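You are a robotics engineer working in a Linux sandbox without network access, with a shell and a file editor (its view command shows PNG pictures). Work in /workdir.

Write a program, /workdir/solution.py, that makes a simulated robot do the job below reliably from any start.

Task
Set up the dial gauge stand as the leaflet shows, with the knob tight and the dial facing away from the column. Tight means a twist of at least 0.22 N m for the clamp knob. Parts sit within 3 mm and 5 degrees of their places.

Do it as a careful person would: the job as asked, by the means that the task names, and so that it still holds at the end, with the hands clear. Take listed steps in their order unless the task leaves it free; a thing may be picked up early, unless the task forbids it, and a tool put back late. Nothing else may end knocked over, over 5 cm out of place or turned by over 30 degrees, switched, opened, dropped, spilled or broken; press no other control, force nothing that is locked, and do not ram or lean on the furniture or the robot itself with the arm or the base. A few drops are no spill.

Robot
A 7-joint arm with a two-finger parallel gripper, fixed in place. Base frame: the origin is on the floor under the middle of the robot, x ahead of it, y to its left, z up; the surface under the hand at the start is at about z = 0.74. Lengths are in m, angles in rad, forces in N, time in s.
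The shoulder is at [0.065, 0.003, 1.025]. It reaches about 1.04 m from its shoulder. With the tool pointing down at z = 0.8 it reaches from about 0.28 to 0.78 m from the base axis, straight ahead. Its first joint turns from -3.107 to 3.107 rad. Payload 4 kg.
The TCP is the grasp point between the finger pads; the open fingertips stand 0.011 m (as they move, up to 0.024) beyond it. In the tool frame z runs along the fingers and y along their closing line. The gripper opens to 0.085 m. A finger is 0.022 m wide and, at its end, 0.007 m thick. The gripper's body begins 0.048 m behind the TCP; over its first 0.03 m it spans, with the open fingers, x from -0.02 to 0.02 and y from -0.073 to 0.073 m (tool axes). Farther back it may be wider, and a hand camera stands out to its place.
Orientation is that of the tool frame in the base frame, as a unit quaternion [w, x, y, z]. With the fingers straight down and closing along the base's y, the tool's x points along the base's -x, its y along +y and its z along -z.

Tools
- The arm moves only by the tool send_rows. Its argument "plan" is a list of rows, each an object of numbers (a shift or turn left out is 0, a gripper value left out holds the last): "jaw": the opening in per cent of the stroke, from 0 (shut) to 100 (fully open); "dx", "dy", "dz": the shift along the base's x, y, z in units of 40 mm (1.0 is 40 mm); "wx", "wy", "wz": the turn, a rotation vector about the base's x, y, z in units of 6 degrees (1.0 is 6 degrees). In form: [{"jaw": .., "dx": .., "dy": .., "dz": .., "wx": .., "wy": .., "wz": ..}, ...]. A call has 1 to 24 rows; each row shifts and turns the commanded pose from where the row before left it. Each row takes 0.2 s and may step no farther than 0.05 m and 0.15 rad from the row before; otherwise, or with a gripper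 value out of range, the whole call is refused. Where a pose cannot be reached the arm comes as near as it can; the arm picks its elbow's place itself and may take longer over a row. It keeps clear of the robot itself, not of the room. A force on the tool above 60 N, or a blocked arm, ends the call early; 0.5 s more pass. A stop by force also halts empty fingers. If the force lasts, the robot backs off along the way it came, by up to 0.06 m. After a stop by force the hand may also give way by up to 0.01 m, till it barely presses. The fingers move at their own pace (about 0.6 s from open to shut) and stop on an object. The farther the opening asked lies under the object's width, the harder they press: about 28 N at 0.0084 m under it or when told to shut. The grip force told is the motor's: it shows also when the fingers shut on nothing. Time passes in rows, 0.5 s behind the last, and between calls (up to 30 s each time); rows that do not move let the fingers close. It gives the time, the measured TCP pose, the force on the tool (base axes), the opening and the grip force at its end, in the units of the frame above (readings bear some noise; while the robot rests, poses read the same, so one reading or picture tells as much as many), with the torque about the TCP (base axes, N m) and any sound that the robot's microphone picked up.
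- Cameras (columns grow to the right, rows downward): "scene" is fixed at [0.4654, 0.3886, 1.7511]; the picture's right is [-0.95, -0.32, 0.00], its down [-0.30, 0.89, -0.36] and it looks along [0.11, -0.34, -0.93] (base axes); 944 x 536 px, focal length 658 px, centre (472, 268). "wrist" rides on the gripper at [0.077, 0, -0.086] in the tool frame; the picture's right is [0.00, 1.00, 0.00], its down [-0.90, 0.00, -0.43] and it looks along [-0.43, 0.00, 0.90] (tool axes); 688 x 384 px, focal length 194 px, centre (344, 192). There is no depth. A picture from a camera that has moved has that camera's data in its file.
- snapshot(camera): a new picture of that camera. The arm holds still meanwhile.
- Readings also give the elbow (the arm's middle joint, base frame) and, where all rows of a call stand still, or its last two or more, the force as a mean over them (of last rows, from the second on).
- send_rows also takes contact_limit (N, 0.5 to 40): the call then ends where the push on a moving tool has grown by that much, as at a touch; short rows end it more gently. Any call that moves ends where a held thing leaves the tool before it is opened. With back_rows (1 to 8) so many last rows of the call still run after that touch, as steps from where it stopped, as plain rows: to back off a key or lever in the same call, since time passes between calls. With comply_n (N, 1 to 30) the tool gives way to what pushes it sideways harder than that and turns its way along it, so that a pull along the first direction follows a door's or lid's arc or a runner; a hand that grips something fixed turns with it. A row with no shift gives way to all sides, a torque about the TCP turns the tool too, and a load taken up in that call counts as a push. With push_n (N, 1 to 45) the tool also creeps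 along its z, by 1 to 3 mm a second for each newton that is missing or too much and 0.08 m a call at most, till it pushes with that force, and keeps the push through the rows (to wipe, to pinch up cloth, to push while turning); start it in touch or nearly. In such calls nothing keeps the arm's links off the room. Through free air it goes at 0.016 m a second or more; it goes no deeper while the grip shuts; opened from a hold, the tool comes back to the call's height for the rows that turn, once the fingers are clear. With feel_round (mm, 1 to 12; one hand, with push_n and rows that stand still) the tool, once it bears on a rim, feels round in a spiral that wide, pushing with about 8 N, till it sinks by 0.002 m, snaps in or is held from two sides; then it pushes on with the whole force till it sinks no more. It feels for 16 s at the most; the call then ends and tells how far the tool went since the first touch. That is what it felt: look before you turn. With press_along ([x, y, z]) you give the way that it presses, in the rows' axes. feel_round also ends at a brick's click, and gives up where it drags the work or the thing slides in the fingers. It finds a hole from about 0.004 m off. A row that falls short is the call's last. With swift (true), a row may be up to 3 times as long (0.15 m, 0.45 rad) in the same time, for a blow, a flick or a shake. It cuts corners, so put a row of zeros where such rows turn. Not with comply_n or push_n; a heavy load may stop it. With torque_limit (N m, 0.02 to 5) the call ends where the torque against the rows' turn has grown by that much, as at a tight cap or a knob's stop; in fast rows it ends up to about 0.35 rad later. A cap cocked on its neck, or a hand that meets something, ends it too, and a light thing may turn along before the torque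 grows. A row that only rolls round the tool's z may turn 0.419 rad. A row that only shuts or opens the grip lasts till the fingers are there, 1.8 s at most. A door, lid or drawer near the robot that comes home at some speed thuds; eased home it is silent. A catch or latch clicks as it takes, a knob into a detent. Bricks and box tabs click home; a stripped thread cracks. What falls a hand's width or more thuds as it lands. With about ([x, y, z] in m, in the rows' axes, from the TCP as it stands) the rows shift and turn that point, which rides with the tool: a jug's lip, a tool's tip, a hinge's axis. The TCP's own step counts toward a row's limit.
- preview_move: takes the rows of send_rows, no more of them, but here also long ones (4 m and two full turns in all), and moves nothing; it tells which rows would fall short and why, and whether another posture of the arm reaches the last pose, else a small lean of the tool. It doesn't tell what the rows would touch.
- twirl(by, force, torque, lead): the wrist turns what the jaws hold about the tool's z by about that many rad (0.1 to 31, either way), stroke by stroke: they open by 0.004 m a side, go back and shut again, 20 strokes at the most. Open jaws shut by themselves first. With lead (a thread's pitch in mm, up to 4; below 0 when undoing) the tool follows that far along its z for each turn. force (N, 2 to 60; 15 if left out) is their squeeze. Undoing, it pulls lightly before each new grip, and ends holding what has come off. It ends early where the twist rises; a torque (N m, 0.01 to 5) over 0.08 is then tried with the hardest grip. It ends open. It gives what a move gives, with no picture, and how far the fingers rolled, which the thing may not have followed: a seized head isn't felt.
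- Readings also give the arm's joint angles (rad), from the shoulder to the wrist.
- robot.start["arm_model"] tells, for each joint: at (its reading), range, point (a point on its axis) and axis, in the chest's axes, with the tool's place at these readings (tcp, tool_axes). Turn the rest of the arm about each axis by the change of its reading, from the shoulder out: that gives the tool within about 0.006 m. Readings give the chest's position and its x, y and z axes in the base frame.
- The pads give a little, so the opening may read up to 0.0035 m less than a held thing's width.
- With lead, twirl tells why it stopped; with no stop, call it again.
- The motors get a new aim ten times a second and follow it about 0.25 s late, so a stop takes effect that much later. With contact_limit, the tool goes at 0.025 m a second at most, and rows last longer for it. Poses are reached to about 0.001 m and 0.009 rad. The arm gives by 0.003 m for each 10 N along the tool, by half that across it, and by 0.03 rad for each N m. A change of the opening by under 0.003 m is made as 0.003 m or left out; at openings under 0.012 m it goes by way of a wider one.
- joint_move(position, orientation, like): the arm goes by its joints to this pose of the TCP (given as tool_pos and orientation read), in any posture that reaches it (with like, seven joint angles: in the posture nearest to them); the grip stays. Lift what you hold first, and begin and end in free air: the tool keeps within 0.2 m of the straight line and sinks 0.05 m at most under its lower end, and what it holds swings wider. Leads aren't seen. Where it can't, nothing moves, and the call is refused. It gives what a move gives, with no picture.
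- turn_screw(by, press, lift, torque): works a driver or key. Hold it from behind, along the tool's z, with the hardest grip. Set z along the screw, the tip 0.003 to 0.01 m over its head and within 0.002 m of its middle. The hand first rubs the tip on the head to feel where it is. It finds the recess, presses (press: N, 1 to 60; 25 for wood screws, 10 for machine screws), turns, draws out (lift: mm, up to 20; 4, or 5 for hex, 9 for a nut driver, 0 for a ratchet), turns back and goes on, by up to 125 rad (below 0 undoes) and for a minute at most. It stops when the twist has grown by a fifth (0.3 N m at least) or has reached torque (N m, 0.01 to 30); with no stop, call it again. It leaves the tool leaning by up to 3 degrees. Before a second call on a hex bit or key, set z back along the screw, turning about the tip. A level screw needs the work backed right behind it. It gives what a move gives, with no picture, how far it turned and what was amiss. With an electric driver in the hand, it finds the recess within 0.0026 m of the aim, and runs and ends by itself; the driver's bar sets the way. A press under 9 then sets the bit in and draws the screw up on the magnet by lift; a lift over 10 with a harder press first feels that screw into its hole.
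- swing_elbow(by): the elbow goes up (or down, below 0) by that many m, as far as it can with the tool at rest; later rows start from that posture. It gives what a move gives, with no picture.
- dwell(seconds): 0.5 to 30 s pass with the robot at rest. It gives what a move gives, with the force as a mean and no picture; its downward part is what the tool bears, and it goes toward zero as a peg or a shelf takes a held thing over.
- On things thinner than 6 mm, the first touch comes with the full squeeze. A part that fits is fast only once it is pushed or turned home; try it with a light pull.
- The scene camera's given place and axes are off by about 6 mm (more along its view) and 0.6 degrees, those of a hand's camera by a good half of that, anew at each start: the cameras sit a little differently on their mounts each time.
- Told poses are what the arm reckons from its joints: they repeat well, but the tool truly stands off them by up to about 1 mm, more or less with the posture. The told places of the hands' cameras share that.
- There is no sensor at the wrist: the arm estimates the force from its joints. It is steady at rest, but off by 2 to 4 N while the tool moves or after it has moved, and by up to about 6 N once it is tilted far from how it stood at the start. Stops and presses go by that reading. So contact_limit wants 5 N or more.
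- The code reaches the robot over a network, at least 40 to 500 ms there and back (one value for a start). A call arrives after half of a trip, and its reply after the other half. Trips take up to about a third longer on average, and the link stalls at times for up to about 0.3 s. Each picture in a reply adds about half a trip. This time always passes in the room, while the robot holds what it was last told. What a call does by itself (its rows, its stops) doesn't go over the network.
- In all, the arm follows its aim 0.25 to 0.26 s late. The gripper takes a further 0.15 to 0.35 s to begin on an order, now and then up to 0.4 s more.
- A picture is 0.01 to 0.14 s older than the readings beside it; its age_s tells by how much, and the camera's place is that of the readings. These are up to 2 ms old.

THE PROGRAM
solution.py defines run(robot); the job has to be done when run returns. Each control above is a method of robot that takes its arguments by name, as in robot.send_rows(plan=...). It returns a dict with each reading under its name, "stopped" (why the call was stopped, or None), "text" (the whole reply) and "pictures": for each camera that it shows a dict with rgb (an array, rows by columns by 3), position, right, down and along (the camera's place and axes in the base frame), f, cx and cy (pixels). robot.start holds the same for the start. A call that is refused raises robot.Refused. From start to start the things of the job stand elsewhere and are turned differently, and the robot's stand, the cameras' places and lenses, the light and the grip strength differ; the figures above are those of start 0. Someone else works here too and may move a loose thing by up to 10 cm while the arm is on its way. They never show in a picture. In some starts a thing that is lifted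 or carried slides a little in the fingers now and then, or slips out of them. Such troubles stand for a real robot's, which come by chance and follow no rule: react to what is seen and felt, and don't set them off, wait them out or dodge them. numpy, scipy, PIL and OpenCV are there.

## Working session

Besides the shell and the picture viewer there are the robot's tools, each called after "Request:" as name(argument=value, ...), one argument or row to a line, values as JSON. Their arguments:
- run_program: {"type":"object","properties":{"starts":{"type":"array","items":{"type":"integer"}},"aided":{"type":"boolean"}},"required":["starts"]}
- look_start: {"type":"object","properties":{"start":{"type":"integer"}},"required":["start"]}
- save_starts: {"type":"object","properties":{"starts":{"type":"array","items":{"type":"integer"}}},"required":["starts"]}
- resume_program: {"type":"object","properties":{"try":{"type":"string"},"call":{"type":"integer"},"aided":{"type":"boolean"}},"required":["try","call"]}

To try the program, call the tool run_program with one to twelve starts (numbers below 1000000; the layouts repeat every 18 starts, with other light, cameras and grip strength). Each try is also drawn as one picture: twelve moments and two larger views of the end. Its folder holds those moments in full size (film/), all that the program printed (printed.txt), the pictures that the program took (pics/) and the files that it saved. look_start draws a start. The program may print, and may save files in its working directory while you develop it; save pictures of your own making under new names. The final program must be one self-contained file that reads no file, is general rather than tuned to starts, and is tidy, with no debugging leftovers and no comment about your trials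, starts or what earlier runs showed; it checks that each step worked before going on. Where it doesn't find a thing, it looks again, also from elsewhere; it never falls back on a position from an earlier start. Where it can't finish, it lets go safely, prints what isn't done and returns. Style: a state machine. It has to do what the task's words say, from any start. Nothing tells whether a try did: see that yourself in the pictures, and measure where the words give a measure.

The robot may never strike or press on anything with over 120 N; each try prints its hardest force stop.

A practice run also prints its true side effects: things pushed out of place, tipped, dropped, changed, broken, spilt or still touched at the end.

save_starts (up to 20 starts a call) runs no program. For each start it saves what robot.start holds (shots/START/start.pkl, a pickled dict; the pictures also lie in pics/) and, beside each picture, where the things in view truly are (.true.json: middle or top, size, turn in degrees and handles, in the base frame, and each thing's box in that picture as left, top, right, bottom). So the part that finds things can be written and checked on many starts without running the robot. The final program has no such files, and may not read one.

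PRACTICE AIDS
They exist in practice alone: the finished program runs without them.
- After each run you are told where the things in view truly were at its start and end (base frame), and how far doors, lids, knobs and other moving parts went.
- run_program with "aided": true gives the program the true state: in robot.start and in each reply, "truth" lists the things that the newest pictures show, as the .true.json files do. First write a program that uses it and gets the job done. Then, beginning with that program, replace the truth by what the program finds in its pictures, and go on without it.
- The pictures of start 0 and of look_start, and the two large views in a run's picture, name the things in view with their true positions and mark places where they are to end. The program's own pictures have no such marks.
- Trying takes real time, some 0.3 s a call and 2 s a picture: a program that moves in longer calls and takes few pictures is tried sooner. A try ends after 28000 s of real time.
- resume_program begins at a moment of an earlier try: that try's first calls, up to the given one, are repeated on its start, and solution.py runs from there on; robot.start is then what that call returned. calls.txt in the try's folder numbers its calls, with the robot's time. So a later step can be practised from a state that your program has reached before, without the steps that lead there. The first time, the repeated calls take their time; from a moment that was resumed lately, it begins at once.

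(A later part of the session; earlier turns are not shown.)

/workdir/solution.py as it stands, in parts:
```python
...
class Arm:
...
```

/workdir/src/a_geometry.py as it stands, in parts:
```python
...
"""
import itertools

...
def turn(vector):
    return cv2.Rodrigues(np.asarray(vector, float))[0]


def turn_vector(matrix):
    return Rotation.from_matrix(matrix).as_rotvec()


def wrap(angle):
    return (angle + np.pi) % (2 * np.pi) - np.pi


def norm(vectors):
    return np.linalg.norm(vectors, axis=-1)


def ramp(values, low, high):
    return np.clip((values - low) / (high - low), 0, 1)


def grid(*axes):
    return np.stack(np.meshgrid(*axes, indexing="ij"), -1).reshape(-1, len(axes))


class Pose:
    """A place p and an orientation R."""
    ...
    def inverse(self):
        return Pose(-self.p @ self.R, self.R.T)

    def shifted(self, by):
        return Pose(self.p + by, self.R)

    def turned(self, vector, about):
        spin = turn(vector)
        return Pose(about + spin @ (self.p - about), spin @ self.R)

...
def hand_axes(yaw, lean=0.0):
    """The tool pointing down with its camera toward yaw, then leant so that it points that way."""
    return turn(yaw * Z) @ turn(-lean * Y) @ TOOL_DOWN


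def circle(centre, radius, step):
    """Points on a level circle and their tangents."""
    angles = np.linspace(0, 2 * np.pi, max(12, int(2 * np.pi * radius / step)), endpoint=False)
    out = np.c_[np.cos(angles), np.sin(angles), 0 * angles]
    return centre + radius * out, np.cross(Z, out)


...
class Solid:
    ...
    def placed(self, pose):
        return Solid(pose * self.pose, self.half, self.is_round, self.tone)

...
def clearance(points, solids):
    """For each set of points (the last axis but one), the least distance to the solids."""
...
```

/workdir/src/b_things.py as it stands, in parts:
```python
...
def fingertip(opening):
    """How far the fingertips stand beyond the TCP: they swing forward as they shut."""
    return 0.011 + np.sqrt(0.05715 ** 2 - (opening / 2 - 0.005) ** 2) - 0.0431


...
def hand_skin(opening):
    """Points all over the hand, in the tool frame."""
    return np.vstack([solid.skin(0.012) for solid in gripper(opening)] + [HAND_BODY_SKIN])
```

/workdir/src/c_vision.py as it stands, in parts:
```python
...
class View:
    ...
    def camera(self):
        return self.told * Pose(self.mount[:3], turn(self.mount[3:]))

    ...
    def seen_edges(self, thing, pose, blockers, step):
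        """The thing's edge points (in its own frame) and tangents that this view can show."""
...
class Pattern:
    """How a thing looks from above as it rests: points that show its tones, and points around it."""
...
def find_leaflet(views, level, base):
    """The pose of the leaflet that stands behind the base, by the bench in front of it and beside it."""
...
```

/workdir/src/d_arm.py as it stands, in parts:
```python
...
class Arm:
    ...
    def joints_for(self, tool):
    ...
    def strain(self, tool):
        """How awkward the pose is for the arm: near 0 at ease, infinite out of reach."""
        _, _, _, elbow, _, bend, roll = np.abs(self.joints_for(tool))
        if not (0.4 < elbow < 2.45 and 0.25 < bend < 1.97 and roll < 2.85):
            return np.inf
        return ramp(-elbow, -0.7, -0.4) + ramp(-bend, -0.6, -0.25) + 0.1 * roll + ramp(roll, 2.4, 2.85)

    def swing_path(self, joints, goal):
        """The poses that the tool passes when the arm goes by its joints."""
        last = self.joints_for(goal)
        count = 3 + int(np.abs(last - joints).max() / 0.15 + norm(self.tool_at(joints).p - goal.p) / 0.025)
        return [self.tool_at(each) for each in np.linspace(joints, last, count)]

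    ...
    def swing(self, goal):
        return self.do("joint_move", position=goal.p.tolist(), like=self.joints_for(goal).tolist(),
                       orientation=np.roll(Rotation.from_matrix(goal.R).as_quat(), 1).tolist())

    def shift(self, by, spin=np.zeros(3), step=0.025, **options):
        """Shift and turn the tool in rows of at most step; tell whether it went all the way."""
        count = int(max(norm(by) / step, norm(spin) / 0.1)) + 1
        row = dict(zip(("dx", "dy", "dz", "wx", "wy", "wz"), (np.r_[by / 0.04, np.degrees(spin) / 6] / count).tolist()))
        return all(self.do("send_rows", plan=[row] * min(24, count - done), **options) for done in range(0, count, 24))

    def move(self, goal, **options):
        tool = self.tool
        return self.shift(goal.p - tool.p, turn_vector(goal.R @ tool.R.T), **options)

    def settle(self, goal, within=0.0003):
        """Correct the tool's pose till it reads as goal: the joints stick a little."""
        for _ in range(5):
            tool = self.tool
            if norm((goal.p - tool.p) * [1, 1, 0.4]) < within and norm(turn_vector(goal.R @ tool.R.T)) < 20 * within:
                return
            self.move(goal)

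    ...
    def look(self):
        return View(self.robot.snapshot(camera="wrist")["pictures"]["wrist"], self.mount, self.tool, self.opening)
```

```bash
cd /workdir; cat > src/e_plan.py <<'E'
# ---------------------------------------------------------------------------- planning

GAP = 0.012                 # how much wider than a part the fingers open
MARGIN = 0.02               # clearance on the way from place to place
TALLEST = 0.05              # on that way, everything stays above parts that have not been seen
Plan = namedtuple("Plan", "cost grip goal")         # the tool in the part's frame; where the part goes


class Setback(Exception):
    """A step did not work."""


def line(a, b):
    return [a.shifted(share * (b.p - a.p)) for share in np.linspace(0, 1, 2 + int(norm(b.p - a.p) / 0.012))]


def tilt(pose, upright=1):
    return np.arccos(np.clip(upright * pose.R[2, 2], -1, 1))


class Bench:
    """What is known of the bench, its level and the place of each thing, and the ways over it."""

    def __init__(self, arm):
        self.arm, self.level, self.places = arm, 0.74, {}

    def solids(self, *without):
        return [solid for thing, pose in self.places.items() if thing not in without for solid in thing.placed(pose)]

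    def room(self, poses, skin, part=None, floor=0.0):
        """The least clearance of the skin at these poses, from the bench and from all but the part."""
        points = np.array([pose(skin) for pose in poses])
        room = min(clearance(points, self.solids(part, LEAFLET)).min(), points[..., 2].min() - self.level - floor)
        if LEAFLET in self.places:
            room = min(room, clearance(points, LEAFLET.placed(self.places[LEAFLET])).min() - 0.012)
        return room

    def route(self, goal, skin, part):
        """The poses between which the arm can swing on its way to goal, with straight ways to them."""
        def ways_out(pose):
            inward = -pose.p * [1, 1, 0] / norm(pose.p[:2])
            least = min(self.room([pose], skin, part) - 0.002, 0.006)
            for up, back in itertools.product((0, 0.02, 0.04, 0.07, 0.1, 0.14, 0.2), (0, 0.04, 0.12)):
                out = pose.shifted(up * Z + back * inward)
                if ((up + back == 0 or self.arm.strain(out) < np.inf) and self.room([out], skin, part, TALLEST) > MARGIN
                        and self.room(line(pose, out), skin, part) > least):
                    yield up + back, out

        pairs = itertools.product(list(ways_out(self.arm.tool)), list(ways_out(goal)))
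        for (length, out), (_, into) in sorted(pairs, key=lambda pair: 1.2 * pair[0][0] + pair[1][0]):
            joints = self.arm.joints_for(out) if length else np.array(self.arm.reading["joint angles"])
            if self.room(self.arm.swing_path(joints, into), skin, part, TALLEST) > 0.8 * MARGIN:
                return out, into
        raise Setback("there is no clear way")

    def hover(self, part, pose, grip):
        """The tool above its grip, with the fingertips clear of the part."""
        tool = pose * grip
        tips = tool(fingertip(part.width + GAP) * Z + np.outer([-0.011, 0.011], X))
        return tool.shifted((pose(part.skin)[:, 2].max() + 0.012 - tips[:, 2].min()) * Z)

    def effort(self, tool):
        return self.arm.strain(tool) + tilt(tool, -1)

    def finger_room(self, part, pose, grip):
        """The clearance of the hand as it comes down round the part and shuts."""
        tool, hover = pose * grip, self.hover(part, pose, grip)
        skin = hand_skin(part.width + GAP)
        if self.arm.strain(hover) == np.inf or clearance(tool(skin), part.placed(pose)) < 0.002:
            return 0.0
        return min(self.room([tool], hand_skin(part.width), part), self.room(line(tool, hover), skin, part))

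    def plan(self, part, pose, goals):
        """The best way to take the part at pose to one of the goals, (cost, pose), or None."""
        def grip_at(axes, hold, depth):
            return Pose(hold - (fingertip(part.width) - depth) * axes[:, 2], axes)

        picks = []
        for yaw, lean in grid(np.radians(np.arange(0, 360, 180 if part is BRACKET else 15)),
                              np.radians(np.arange(-180, 180, 7.5))):
            axes = hand_axes(yaw, lean)
            if pose.R[2] @ axes[:, 2] < -0.55 and abs(pose.R[2] @ axes[:, 1]) < 0.1:
                picks += [(self.effort(pose * grip_at(axes, hold, part.depths[0])) + 0.15 * rank, axes, hold)
                          for rank, hold in enumerate(part.holds)]
        best = Plan(np.inf, None, None)
        for cost, axes, hold in sorted(picks, key=lambda pick: pick[0]):
            if cost >= best.cost:
                break
            for rank, depth in enumerate(part.depths):
                grip = grip_at(axes, hold, depth)
                drops = sorted(((cost + 0.1 * rank + extra + self.effort(goal * grip), goal)
                                for extra, goal in goals(grip)), key=lambda drop: drop[0])
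                drops = [drop for drop in drops if drop[0] < best.cost]
                room = self.finger_room(part, pose, grip) if drops else 0
                if room > 0.0018:
                    tight = 0.3 * ramp(-room, -0.0024, -0.0018)
                    best = next((Plan(total + tight, grip, goal) for total, goal in drops if total + tight < best.cost
                                 and self.finger_room(part, goal, grip) > 0.0015), best)
        return best if best.grip else None

    def seat(self, part):
        return self.places[BASE] * part.seat

    def plan_fitting(self, part, pose):
        """The best way to take the part from pose straight to its seat, or None."""
        seat = self.seat(part)
        most_tilt = {GAUGE: 1.6, KNOB: 0.01}.get(part, 0.6)

        def goals(grip):
            if tilt(seat * grip, -1) > most_tilt:
                return []
            if part.period:
                return [(0, seat)]
            facing = np.arctan2(-grip.R[0, 1], grip.R[1, 1]) + np.pi
            return [(0.5 * abs(yaw), seat * Pose(R=turn((yaw - facing) * Z))) for yaw in (0, -0.5, 0.5, -1, 1, -1.6, 1.6)]

        return self.plan(part, pose, goals)

    def plan_parking(self, part, pose, views):
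        """The best way to set the part down where it can be taken to its seat from, or None."""
        spots = grid(np.arange(0.4, 0.72, 0.02), np.arange(-0.4, 0.5, 0.02), [self.level])
        patch = spots[:, None] + np.vstack([circle(0, radius, 0.03)[0] for radius in (0.03, 0.07)])
        seen = sum(view.sample(np.dstack([view.tones["bench"] * view.free, view.free]), view.pixels(patch)).sum(1)
                   for view in views)
        room = np.min([solid.distance(spots + 0.01 * Z) for solid in self.solids(part)], 0)
        merit = (np.minimum(room, 0.12) - 0.1 * norm(spots - pose.p) - 0.3 * np.abs(norm(spots[:, :2]) - 0.56)
                 + 0.1 * np.minimum(seen[:, 0] / (seen[:, 1] + 1), 0.85))
        spot = spots[merit.argmax()]
        goals = []
        for yaw in np.arange(0, FULL, np.pi / 6):
            goal = Pose(spot, turn(yaw * Z))
            goal = goal.shifted(spot - goal(part.middle * [1, 1, 0]))
            if self.room([goal.shifted(0.012 * Z)], part.skin, part) > 0.01:
                onward = self.plan_fitting(part, goal) if part.period else Plan(0, None, None)
                if onward:
                    goals.append((onward.cost, goal))
        return self.plan(part, pose, lambda grip: goals)


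E
cat > src/f_job.py <<'E'
# ---------------------------------------------------------------------------- the job

State = Enum("State", "SURVEY CALIBRATE CHOOSE SEARCH APPROACH GRASP CARRY PARK ALIGN SEAT TIGHTEN "
                      "RELEASE CHECK RECOVER FINISH END")
NEAR_LOOKS = [(0.47, 0.62), (0.47, 0.0), (0.47, -0.55)]         # distance and bearing from the robot
FAR_LOOKS = [(0.70, -0.36), (0.68, 0.03), (0.70, 0.42)]
WORK_AREA = np.array([0.65, 0.05, 0]), 0.6                      # middle and radius
BUSH_IN_REST = 0.042
FLAT = np.array([1, 1, 0])


class Job:
    """The state machine. Each state is the method of its name and returns the next state."""

    def __init__(self, robot):
        self.arm = Arm(robot)
        self.bench = Bench(self.arm)
        self.places = self.bench.places
        self.views, self.fitted, self.setbacks = [], [], Counter()
        self.part = self.plan = self.held = self.seen_held = None
        self.parking = False

    def run(self):
        state = State.SURVEY
        while state is not State.END:
            note("STATE", state.name, self.part and self.part.name)
            try:
                state = getattr(self, state.name.lower())()
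            except (Setback, self.arm.robot.Refused) as trouble:
                note("SETBACK", trouble)
                print("setback:", trouble)
                state = State.END

    # -- moving and looking

    def travel(self, goal):
        skin = hand_skin(self.arm.opening)
        if self.held:
            skin = np.vstack([skin, self.held(self.part.skin)])
        out, into = self.bench.route(goal, skin, self.part if self.held else None)
        if norm(out.p - self.arm.tool.p) > 0.005 and not self.arm.move(out):
            raise Setback("the way up was stopped")
        if not self.arm.swing(into):
            raise Setback("the way across was stopped")
        if norm(goal.p - into.p) > 0.005 and not self.arm.move(goal, contact_limit=10):
            raise Setback("the way down was stopped")

    def look_from(self, poses):
        views, skin = [], hand_skin(self.arm.opening)
        for pose in poses:
            if self.arm.strain(pose) < np.inf and self.bench.room([pose], skin, None, TALLEST) > MARGIN:
                self.travel(pose)
                views.append(self.arm.look())
        return views

    def look_around(self, looks):
        return self.look_from(Pose(turn(bearing * Z) @ [distance, 0, self.bench.level + 0.23], hand_axes(bearing, 0.3))
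                              for distance, bearing in looks)

    def find(self, thing, views, centre, radius):
        """Look for the thing in the views; enter its place, or forget it. Tell whether it was found."""
        level, known = self.bench.level, self.bench.solids(thing)
        ways = [(Pose(), level, "bench", known)]
        if thing is BUSH:
            ways.append((Pose(), level + BUSH_IN_REST, "white", self.bench.solids(BUSH, REST)))
        if thing is REST:
            ways = [(Pose(), level, "bench", known)]
        merit, pose = max((Pattern(thing, resting).search(views, others, height, ground, centre, radius)
                           for resting, height, ground, others in ways), key=lambda entry: entry[0])
        note("find", thing.name, merit, pose)
        self.places.pop(thing, None)
        if merit > 0.25:
            self.places[thing] = pose
        return thing in self.places

    def refit_base(self, view, blockers=()):
        """Follow the base, which stands loose, together with the parts on it."""
        old = self.places[BASE]
        others = self.bench.solids(BASE, *([self.part] if self.held else [])) + list(blockers)
        new, share = fit([view], BASE, old, [0.002, 0.002, 0.001, 0, 0, 0.02], blockers=others)
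        note("base", share, (new.p - old.p) * 1000, np.degrees(turn_vector(new.R @ old.R.T)[2]))
        if share < 0.3:
            raise Setback("the base is not where it was")
        for thing in [BASE] + self.fitted:
            self.places[thing] = new * old.inverse() * self.places[thing]

    def see_held(self, view, guess):
        """The held part's pose in the tool frame, as the view shows it."""
        part, tool = self.part, view.tool
        pivot = tool * Pose(guess(min(part.holds, key=lambda hold: abs(guess(hold)[0]))))
        pose, share = fit([view], part, tool * guess, [0.002, 0.0005, 0.002, 0.004, 0.03, 0.004], pivot)
        seen = tool.inverse() * pose
        note("held", share, (seen.p - guess.p) * 1000, np.degrees(turn_vector(seen.R @ guess.R.T)))
        return seen

    def check_hold(self):
        if abs(self.arm.opening - self.part.width) > 0.005:
            self.held = None
            raise Setback("it is not in the fingers")

    # -- the states

    def survey(self):
        self.views = self.look_around(NEAR_LOOKS)
        if not self.find(BASE, self.views, *WORK_AREA):
            raise Setback("the base is not in sight")
        leaflet = find_leaflet(self.views, self.bench.level, self.places[BASE].p)
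        note("leaflet", leaflet)
        if leaflet:
            self.places[LEAFLET] = leaflet
        self.views += self.look_around(FAR_LOOKS)
        return State.CALIBRATE

    def calibrate(self):
        """Learn how the camera sits on its mount from the base, seen from several sides."""
        middle = self.places[BASE](0.06 * Z)
        axes = [hand_axes(*way) for way in ((1.5, 0.5), (1.5, 0), (0, 0), (0, 0.5), (-1.5, 0), (-1.5, 0.5))]
        views = self.look_from(Pose(middle + 0.02 * Z - 0.09 * each[:, 2], each) for each in axes)
        base, _ = fit(views + self.views, BASE, self.places[BASE], [0.01, 0.01, 0.01, 0, 0, 0.05],
                      reaches=(12, 10, 8, 6, 4, 3), mount_spread=[0.004] * 3 + [0.008] * 3)
        turns = [fit(views, BASE, base * Pose(R=turn(quarter * np.pi / 2 * Z)), [0.001, 0.001, 0, 0, 0, 0.01],
                     reaches=(3, 2)) for quarter in range(4)]
        base, share = fit(views + self.views, BASE, max(turns, key=lambda entry: entry[1])[0],
                          [0.003, 0.003, 0.003, 0, 0, 0.02], mount_spread=[0.002] * 3 + [0.006] * 3)
        note("calibrated", share, base, self.arm.mount * 1000, [each[1] for each in turns])
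        if share < 0.3:
            raise Setback("the base does not look as it should")
        self.places[BASE], self.bench.level = base, base.p[2]
        leaflet = find_leaflet(self.views, self.bench.level, base.p)
        if leaflet:
            self.places[LEAFLET] = leaflet
        self.views += views
        for thing in (BUSH, REST, BRACKET, GAUGE, KNOB, SLEEVE, ANVIL, CYLINDER):
            near_bush = thing is REST and BUSH in self.places
            self.find(thing, self.views, *((self.places[BUSH].p, 0.05) if near_bush else WORK_AREA))
        return State.CHOOSE

    def choose(self):
        self.part = next((part for part in PARTS if part not in self.fitted), None)
        if not self.part:
            return State.FINISH
        return State.APPROACH if self.part in self.places else State.SEARCH

    def search(self):
        self.views = self.look_around(NEAR_LOOKS + FAR_LOOKS)
        if not self.find(self.part, self.views, *WORK_AREA):
            raise Setback("it is not in sight")
        return State.APPROACH

    def approach(self):
        """Plan the grip, go above it and make sure that the part still lies there."""
        part, pose = self.part, self.places[self.part]
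        self.plan = self.bench.plan_fitting(part, pose)
        self.parking = not self.plan
        self.plan = self.plan or self.bench.plan_parking(part, pose, self.views)
        if not self.plan:
            raise Setback("there is no way to take it")
        note("plan", self.parking, self.plan.cost, pose * self.plan.grip, self.plan.goal * self.plan.grip)
        self.arm.grip(part.width + GAP)
        self.travel(self.bench.hover(part, pose, self.plan.grip))
        view = self.arm.look()
        if not self.find(part, [view], pose.p, 0.02):
            return State.APPROACH if self.find(part, [view], pose.p, 0.15) else State.SEARCH
        draw("hover", view, [(part, self.places[part])])
        if not part.period and tilt(pose) < 0.1:
            self.places[part].R = pose.R
        moved = norm(self.places[part](part.skin) - pose(part.skin)).max()
        note("moved", moved * 1000, (self.places[part].p - pose.p) * 1000)
        return State.GRASP if moved < 0.005 else State.APPROACH

    def grasp(self):
        arm, part, pose = self.arm, self.part, self.places[self.part]
        hover, tool = self.bench.hover(part, pose, self.plan.grip), pose * self.plan.grip
        arm.settle(hover, 0.0006)
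        if not arm.move(tool, step=0.003, contact_limit=8):
            raise Setback("the fingers met something")
        arm.settle(tool, 0.0006)
        arm.grip(0)
        self.check_hold()
        view = arm.look()
        pose, share = fit([view], part, pose, [0.002, 0.002, 0, 0, 0, 0.05 * bool(part.period)],
                          blockers=self.bench.solids(part))
        draw("grasp", view, [(part, pose)])
        self.held = arm.tool.inverse() * pose
        note("grasped", share, arm.opening, (self.held.p - self.plan.grip.inverse().p) * 1000)
        self.seen_held = self.see_held(view, self.held)
        arm.shift(hover.p - tool.p, step=0.008)
        self.check_hold()
        return State.CARRY

    def carry(self):
        above = 0.02 if self.parking else self.part.entry + (0.035 if self.part is GAUGE else 0.016)
        self.travel(self.plan.goal.shifted(above * Z) * self.held.inverse())
        self.check_hold()
        return State.PARK if self.parking else State.ALIGN

    def park(self):
        arm = self.arm
        arm.shift(-0.026 * Z, step=0.0012, contact_limit=6)
        self.places[self.part] = arm.tool * self.held
        self.places[self.part].p[2] = self.bench.level
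        return State.RELEASE

    def align(self):
        arm, part = self.arm, self.part
        for _ in range(3):
            view = arm.look()
            self.refit_base(view, part.placed(arm.tool * self.held))
            seen = self.see_held(view, self.seen_held)
            draw("align", view, [(part, view.tool * seen), (BASE, self.places[BASE])])
            now, seat = arm.tool * self.held, self.bench.seat(part)
            note("align", (now.p - seat.p) * 1000, ((arm.tool * seen).p - seat.p) * 1000, np.degrees(turn_vector(now.R @ seat.R.T)))
            spin = turn_vector(seat.R @ now.R.T) if part.period else np.cross(now.R[:, 2], Z)
            goal = arm.tool.turned(spin, now.p).shifted((seat.p - now.p) * FLAT)
            if norm(goal.p - arm.tool.p) < 0.0004:
                break
            arm.settle(goal)
        self.above = goal
        return State.SEAT

    def seat(self):
        arm, part = self.arm, self.part
        home = self.above.shifted((self.bench.seat(part).p - (self.above * self.held).p) * Z)
        arm.move(home.shifted((part.entry + 0.002) * Z), step=0.002, contact_limit=6)
        arm.settle(home.shifted((part.entry + 0.002) * Z))
        note("entry", (arm.tool.p - home.p) * 1000, arm.force)
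        done = arm.shift((home.p - arm.tool.p - 0.003) * Z, step=0.001, contact_limit=7)
        note("seated", done, (arm.tool.p - home.p) * 1000, arm.force)
        if (arm.tool.p - home.p)[2] > 0.0025:
            raise Setback("it does not go home")
        return State.TIGHTEN if part is KNOB else State.RELEASE

    def tighten(self):
        raise Setback("stop")

    def release(self):
        arm, part = self.arm, self.part
        arm.grip(part.width + GAP)
        pose, grip = arm.tool * self.held, self.held.inverse()
        self.held = None
        arm.move(self.bench.hover(part, pose, grip), step=0.008)
        return State.APPROACH if self.parking else State.CHECK

    def check(self):
        part = self.part
        self.places[part] = self.bench.seat(part)
        self.fitted.append(part)
        view = self.arm.look()
        self.refit_base(view)
        pose, share = fit([view], part, self.places[part], [0.002, 0.002, 0.002, 0, 0, 0], blockers=self.bench.solids(part))
        draw("check", view, [(part, pose), (BASE, self.places[BASE])])
        note("check", share, (pose.p - self.places[part].p) * 1000)
        return State.CHOOSE

    def finish(self):
        return State.END


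def run(robot):
    Job(robot).run()
E
cat > src/z_dev.py <<'E'


# ---- development only
import json, os, pickle, time, traceback
np.set_printoptions(precision=2, suppress=True, linewidth=200)
REPLAY = None
OUT = "."
_calls = []
def _fmt(a):
    if isinstance(a, Pose):
        return "P[%.4f %.4f %.4f|x %s z %s]" % (*a.p, a.R[:, 0].round(2), a.R[:, 2].round(2))
    if isinstance(a, (float, np.floating)): return "%.4g" % a
    if isinstance(a, (list, tuple)): return "[" + " ".join(map(_fmt, a)) + "]"
    return str(a)
def note(*a):
    with open(OUT + "/log.txt", "a") as f: f.write("%d " % len(_calls) + " ".join(map(_fmt, a)) + "\n")
def draw(name, v, items, k=3, pad=25):
    os.makedirs(OUT + "/ov", exist_ok=True)
    P = [pose(v.seen_edges(t, pose, [s for u, q in items if u is not t for s in u.placed(q)], 3 * norm(pose.p - v.camera.p) / v.focal)[0]) for t, pose in items]
    uv = v.pixels(np.vstack(P + [items[0][1].p[None]]))
    a = np.clip(uv.min(0) - pad, 0, v.size - 20).astype(int); b = np.clip(uv.max(0) + pad, a + 10, v.size).astype(int)
    im = cv2.resize(np.clip(v.image, 0, 255).astype(np.uint8)[a[1]:b[1], a[0]:b[0], ::-1], None, fx=k, fy=k, interpolation=cv2.INTER_CUBIC)
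    for q in (uv - a + .5) * k - .5:
        x, y = np.rint(q).astype(int)
        if 0 <= y < im.shape[0] - 1 and 0 <= x < im.shape[1] - 1: im[y:y + 2, x:x + 2] = (0, 0, 255)
    cv2.imwrite(OUT + "/ov/%03d_%s.jpg" % (len(_calls), name), im)
def _slim(r):
    r = dict(r)
    if "pictures" in r: r["pictures"] = {k: {**p, "rgb": cv2.imencode(".png", np.asarray(p["rgb"]))[1]} for k, p in r["pictures"].items()}
    return r
def _fat(r):
    r = dict(r)
    if "pictures" in r: r["pictures"] = {k: {**p, "rgb": cv2.imdecode(p["rgb"], 1)} for k, p in r["pictures"].items()}
    return r
class Done(BaseException): pass
class Recorder:
    def __init__(self, robot, replay):
        self.robot, self.old = robot, []
        self.Refused = robot.Refused if robot else type("Refused", (Exception,), {})
        if replay:
            start, calls = pickle.load(open(replay[0] + "/rec.pkl", "rb"))
            self.start, self.old = _fat(start), calls[:replay[1]]
        else: self.start = robot.start
    def __getattr__(self, name):
        def call(**k):
            n = len(_calls)
            if n < len(self.old):
                if self.old[n][0] != name: note("MISMATCH", name, self.old[n][0]); raise Done()
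                r = self.old[n][2]; _calls.append(self.old[n]); r = _fat(r) if isinstance(r, dict) else self.Refused(r)
            else:
                if not self.robot: raise Done()
                try: r = getattr(self.robot, name)(**k); _calls.append((name, k, _slim(r)))
                except self.Refused as e: r = e; _calls.append((name, k, str(e)))
            if isinstance(r, Exception): note("  REFUSED", name, str(r)); raise r
            if name != "snapshot":
                rows = k.get("plan") or []
                s = np.array([sum(w.get(a, 0) for w in rows) for a in ("dx", "dy", "dz")]) * 40
                note("  .", name, "%dx%s" % (len(rows), s.round(1)) if rows else "", {a: b for a, b in k.items() if a not in ("plan", "position", "orientation", "like")} or "",
                     r.get("tool_pos"), "F", r.get("force"), "w", r.get("width"), r.get("finger_force"), "t", r.get("clock"), r.get("stopped") or "")
            return r
        return call
_run = run
def run(robot):
    rec = Recorder(robot, REPLAY); t = time.process_time()
    try: _run(rec)
    except Done: pass
    except Exception: note(traceback.format_exc()); print(traceback.format_exc()[-600:])
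    note("cpu", time.process_time() - t)
    if robot: pickle.dump((_slim(rec.start), _calls), open(OUT + "/rec.pkl", "wb"))
E
cat > build.py <<'E'
import sys,glob,re
mode=sys.argv[1]
src=''.join(open(f).read() for f in sorted(glob.glob('/workdir/src/[a-y]_*.py')))
if mode=='final':
    src=''.join(l for l in src.splitlines(True) if not re.match(r'\s*(note|draw)\(',l))
else:
    dev=open('/workdir/src/z_dev.py').read()
    if len(sys.argv)>3: dev=dev.replace('REPLAY = None','REPLAY = (%r, %d)'%('/workdir/runs/'+sys.argv[2],int(sys.argv[3])))
    src+=dev
    if mode=='replay':
        import os,shutil; shutil.rmtree('/tmp/rp',ignore_errors=True); os.makedirs('/tmp/rp')
        exec(compile(src.replace('OUT = "."','OUT = "/tmp/rp"'),'solution','exec'),globals()); run(None); sys.exit()
open('/workdir/solution.py','w').write(src); compile(src,'s','exec')
E
sed -i 's/^import itertools$/import itertools\nfrom collections import Counter, namedtuple\nfrom enum import Enum/' src/a_geometry.py
cat > t_plan.py <<'E'
import sys,glob,pickle,json,time
exec(''.join(open(f).read() for f in sorted(glob.glob('/workdir/src/[a-z]_*.py'))))
def truth_places(s):
    T={}
    for f in glob.glob(f'shots/{s}/pics/*.true.json')+glob.glob(f'shots/{s}/*.true.json'):
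        j=json.load(open(f)); j=j if isinstance(j,list) else j.get('things',j)
        for t in j: T.setdefault(t['name'],t)
    import os
    if os.path.exists(f'runs/008_start{s}/log.pkl'):
        for l in pickle.load(open(f'runs/008_start{s}/log.pkl','rb')):
            for t in l[3]: T.setdefault(t['name'],t)
    P={}
    for th in PARTS+[BASE,REST,LEAFLET]:
        t=T.get({BASE:'granite stand base',LEAFLET:'gauge stand leaflet'}.get(th,th.name))
        if not t: continue
        yaw=np.radians(t['yaw']+{BRACKET:90,GAUGE:-90,BASE:90,LEAFLET:90}.get(th,0)); 
        if th is LEAFLET: yaw=wrap(2*yaw)/2
        p=Pose([*t['centre'][:2],t['foot_top_z'][0]],turn(yaw*Z))
        P[th]=p*Pose([{BRACKET:.019,GAUGE:-.0215,LEAFLET:-.0965}.get(th,0),0,0])
    return P
class V:
    tones={'bench':1}; free=1
    def pixels(s,p): return p
    def sample(s,i,p): return np.ones(p.shape[:-1]+(2,))
if __name__=='__main__':
  for s in map(int,sys.argv[1:]) if sys.argv[1:] else range(18):
    class R: start=pickle.load(open(f'shots/{s}/start.pkl','rb'))
    b=Bench(Arm(R)); b.places.update(truth_places(s)); out=[]; t0=time.time()
    for part in PARTS:
        if part not in b.places: out.append('?'); b.places[part]=b.seat(part); continue
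        pose=b.places[part]; p=b.plan_fitting(part,pose); tag=''
        if not p: p=b.plan_parking(part,pose,[V()]); tag='PARK'
        if not p: out.append(part.name[-5:]+' NONE')
        else:
            t=pose*p.grip; g=p.grip; 
            out.append('%s%s %.1f l%.0f j%.1f z%.0f'%(part.name[-3:],tag,p.cost,np.degrees(tilt(t,-1)),b.arm.joints_for(t)[6],1000*g(fingertip(part.width)*Z)[2])+(' y%.0f'%np.degrees(np.arctan2(g.R[0,1],-g.R[1,1])) if part.period else ''))
        b.places[part]=b.seat(part)
    print(s,'|'.join(out),'%.0fs'%(time.time()-t0))
E
python t_plan.py
```

```text
0 vil 0.1 l0 j0.0 z2|der 0.4 l8 j-0.1 z6|eve 0.0 l0 j-0.1 z24|ket 0.2 l0 j-2.1 z3 y0|nob 0.1 l0 j-0.1 z6|ush 0.0 l0 j-0.1 z22|uge 2.1 l15 j-2.0 z5 y135 1s
1 vil 0.0 l0 j0.0 z2|der 0.0 l0 j0.0 z3|eve 0.0 l0 j0.1 z24|ket 0.1 l0 j1.4 z3 y0|nob 0.0 l0 j0.2 z6|ush 0.4 l8 j0.0 z24|uge 1.6 l0 j0.1 z3 y150 1s
2 vil 0.0 l0 j0.0 z2|der 0.8 l15 j-0.0 z6|eve 0.0 l0 j-0.0 z24|ket 0.1 l0 j-0.9 z3 y0|nob 0.0 l0 j0.0 z7|ush 0.0 l0 j-0.0 z22|uge 2.0 l15 j2.4 z5 y180 1s
3 vil 0.0 l0 j-0.0 z2|der 0.0 l0 j0.0 z4|eve 0.0 l0 j0.1 z24|ket 2.1 l0 j-2.8 z3 y0|nobPARK 0.7 l8 j-0.6 z7|ush 0.0 l0 j-0.1 z22|uge 1.6 l0 j0.0 z3 y180 1s
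4 vil 0.0 l0 j-0.0 z2|der 0.0 l0 j0.1 z4|eve 0.0 l0 j0.0 z24|ket 0.7 l8 j0.6 z6 y0|nobPARK 0.7 l15 j-0.1 z7|ush 0.4 l8 j0.1 z24|ugePARK 3.5 l15 j0.4 z7 y120 15s
5 vil 0.4 l8 j0.1 z4|der 0.4 l8 j0.1 z6|eve 0.0 l0 j-0.0 z24|ket 0.1 l0 j0.6 z3 y0|nob 0.0 l0 j0.1 z6|ush 0.4 l0 j0.1 z22|uge 1.7 l0 j0.0 z3 y135 1s
6 vil 0.0 l0 j0.1 z2|der 0.7 l15 j0.0 z6|eve 0.0 l0 j0.1 z24|ket 1.9 l23 j0.4 z9 y0|nob 0.0 l0 j0.0 z6|ush 0.0 l0 j-0.0 z22|ugePARK 2.2 l8 j0.1 z5 y135 4s
7 vil 0.0 l0 j0.0 z2|der 0.0 l0 j0.0 z4|eve 0.3 l8 j-0.1 z24|ketPARK 1.7 l30 j0.3 z9 y180|nob 0.0 l0 j-0.0 z6|ush 0.4 l8 j-0.1 z24|uge 1.6 l0 j-0.1 z3 y-165 1s
8 vil 0.0 l0 j-0.1 z2|der 0.8 l15 j-0.4 z6|eve 0.0 l0 j-0.1 z24|ket 0.0 l0 j-0.3 z3 y0|nob 0.0 l0 j-0.1 z6|ush 0.0 l0 j0.0 z22|uge 1.9 l8 j1.8 z5 y180 1s
9 vil 0.0 l0 j0.0 z2|der 0.0 l0 j0.1 z4|eve 0.0 l0 j-0.0 z24|ketPARK 0.4 l0 j-0.2 z3 y180|nob 0.3 l0 j0.1 z6|ush 0.7 l15 j-0.1 z25|uge 1.7 l0 j0.5 z3 y135 1s
10 vil 0.0 l0 j0.1 z2|der 0.9 l15 j0.1 z6|eve 0.0 l0 j0.1 z24|ket 0.0 l0 j0.4 z3 y0|nob 0.0 l0 j-0.0 z6|ush 0.4 l8 j-0.1 z24|uge 1.8 l0 j-1.3 z3 y-135 1s
11 vil 0.1 l0 j-0.0 z2|der 0.0 l0 j-0.1 z4|eve 0.0 l0 j-0.1 z24|ketPARK 1.8 l30 j-2.0 z9 y0|nob 0.6 l0 j-0.1 z6|ush 0.0 l0 j0.1 z22|uge 1.8 l0 j-0.2 z3 y-45 1s
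12 vil 0.0 l0 j0.1 z2|der 0.0 l0 j-0.1 z4|eve 0.3 l8 j-0.3 z24|ket 0.0 l0 j-0.4 z3 y0|nob 0.0 l0 j0.0 z6|ush 0.0 l0 j-0.0 z22|ugePARK 2.5 l15 j-0.1 z5 y135 3s
13 vil 0.0 l0 j-0.1 z2|der 0.0 l0 j-0.1 z4|eve 0.1 l0 j-0.1 z24|ket 0.1 l0 j-0.1 z3 y0|nob 0.0 l0 j0.4 z6|ush 0.4 l8 j0.1 z24|uge 1.8 l0 j-1.3 z3 y-135 1s
14 vil 0.0 l0 j-0.0 z2|der 1.3 l15 j0.0 z6|eve 0.0 l0 j0.1 z24|ketPARK 1.7 l30 j0.3 z9 y180|nob 0.1 l0 j0.6 z6|ush 0.0 l0 j-0.1 z22|uge 1.8 l0 j-0.3 z3 y-45 1s
15 vil 0.4 l8 j0.0 z4|der 0.0 l0 j0.1 z4|eve 0.0 l0 j0.0 z24|ket 0.2 l0 j-1.5 z3 y0|nob 0.5 l0 j0.1 z6|ushPARK 1.0 l23 j-0.0 z22|uge 1.7 l0 j-0.9 z3 y-135 4s
16 vil 1.5 l23 j-0.1 z7|der 0.0 l0 j-0.1 z4|eve 0.3 l8 j0.1 z24|ket 0.5 l8 j-1.1 z6 y0|nobPARK 0.0 l0 j-0.2 z6|ush 0.0 l0 j-0.1 z22|uge 1.7 l0 j0.2 z3 y135 1s
17 vil 0.0 l0 j0.1 z2|der 0.0 l0 j-0.1 z4|eve 0.0 l0 j0.0 z24|ket 3.4 l30 j1.1 z9 y0|nob 0.0 l0 j0.0 z7|ush 0.0 l0 j0.1 z22|uge 1.8 l0 j1.1 z3 y135 1s
```

```bash
cd /workdir; python build.py dev; python - <<'E'
import sys; sys.argv=['x']
exec(open('t_plan.py').read().split("if __name__")[0])
for s in range(18):
    P=truth_places(s); print(s,P[BASE].p.round(3)*1000,P.get(KNOB).p*1000 if KNOB in P else '',end=' ; ')
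E
```

```text
0 [685.  90. 740.] [503. -31. 740.] ; 1 [685.  40. 740.] [670. -98. 740.] ; 2 [685. -10. 740.] [ 523. -161.  740.] ; 3 [685. 140. 740.] [793. -21. 740.] ; 4 [685.  40. 740.] [800.  93. 740.] ; 5 [685.  90. 740.] [551. -70. 740.] ; 6 [685. 140. 740.] [557. 253. 740.] ; 7 [685. 140. 740.] [ 716. -156.  740.] ; 8 [685.  40. 740.] [554. -74. 740.] ; 9 [685.  40. 740.] [467.   0. 740.] ; 10 [685. -10. 740.] [ 657. -265.  740.] ; 11 [685.  40. 740.] [413. -74. 740.] ; 12 [685.  40. 740.] [551. -95. 740.] ; 13 [685. -10. 740.] [546.   3. 740.] ; 14 [685. 140. 740.] [693. -48. 740.] ; 15 [ 685. -160.  740.] [ 438. -119.  740.] ; 16 [735.  90. 740.] [616.  40. 740.] ; 17 [685. 140. 740.] [684. -17. 740.] ; 
```

Request:
run_program(
  starts=[1],
  aided=true,
)

```text
start 1: the program ran to its end; ended at 179 s after 109 calls; force stops 0; side effects: gs sleeve is still touched; picture: runs/009_start1/film.png
truly, at the start (base frame, m): grooved anvil middle [0.588, -0.075, 0.747], turned -8.0 degrees; setting cylinder middle [0.533, 0.081, 0.75], turned -95.0 degrees; height sleeve middle [0.628, 0.214, 0.766], turned 84.0 degrees; gauge bracket middle [0.691, 0.269, 0.751], turned 12.0 degrees; flanged bush middle [0.741, -0.157, 0.796], turned -86.0 degrees; dial gauge middle [0.622, -0.164, 0.75], turned -72.0 degrees; clamp knob middle [0.67, -0.098, 0.751], turned -89.0 degrees; granite stand base middle [0.685, 0.04, 0.8], turned -90.0 degrees
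truly, at the end (base frame, m): grooved anvil middle [0.653, 0.04, 0.787], turned 8.0 degrees; setting cylinder middle [0.653, 0.041, 0.804], turned -111.0 degrees; height sleeve middle [0.713, 0.04, 0.806], turned 69.0 degrees; gauge bracket middle [0.691, 0.269, 0.751], turned 12.0 degrees; flanged bush middle [0.741, -0.157, 0.796], turned -86.0 degrees; dial gauge middle [0.622, -0.164, 0.75], turned -72.0 degrees; clamp knob middle [0.67, -0.098, 0.751], turned -89.0 degrees; granite stand base middle [0.685, 0.04, 0.8], turned -90.0 degrees; gauge stand leaflet middle [0.919, 0.154, 0.873], turned -79.0 degrees; gauge rest middle [0.743, -0.187, 0.767], turned -86.0 degrees
setback: it does not go home
```

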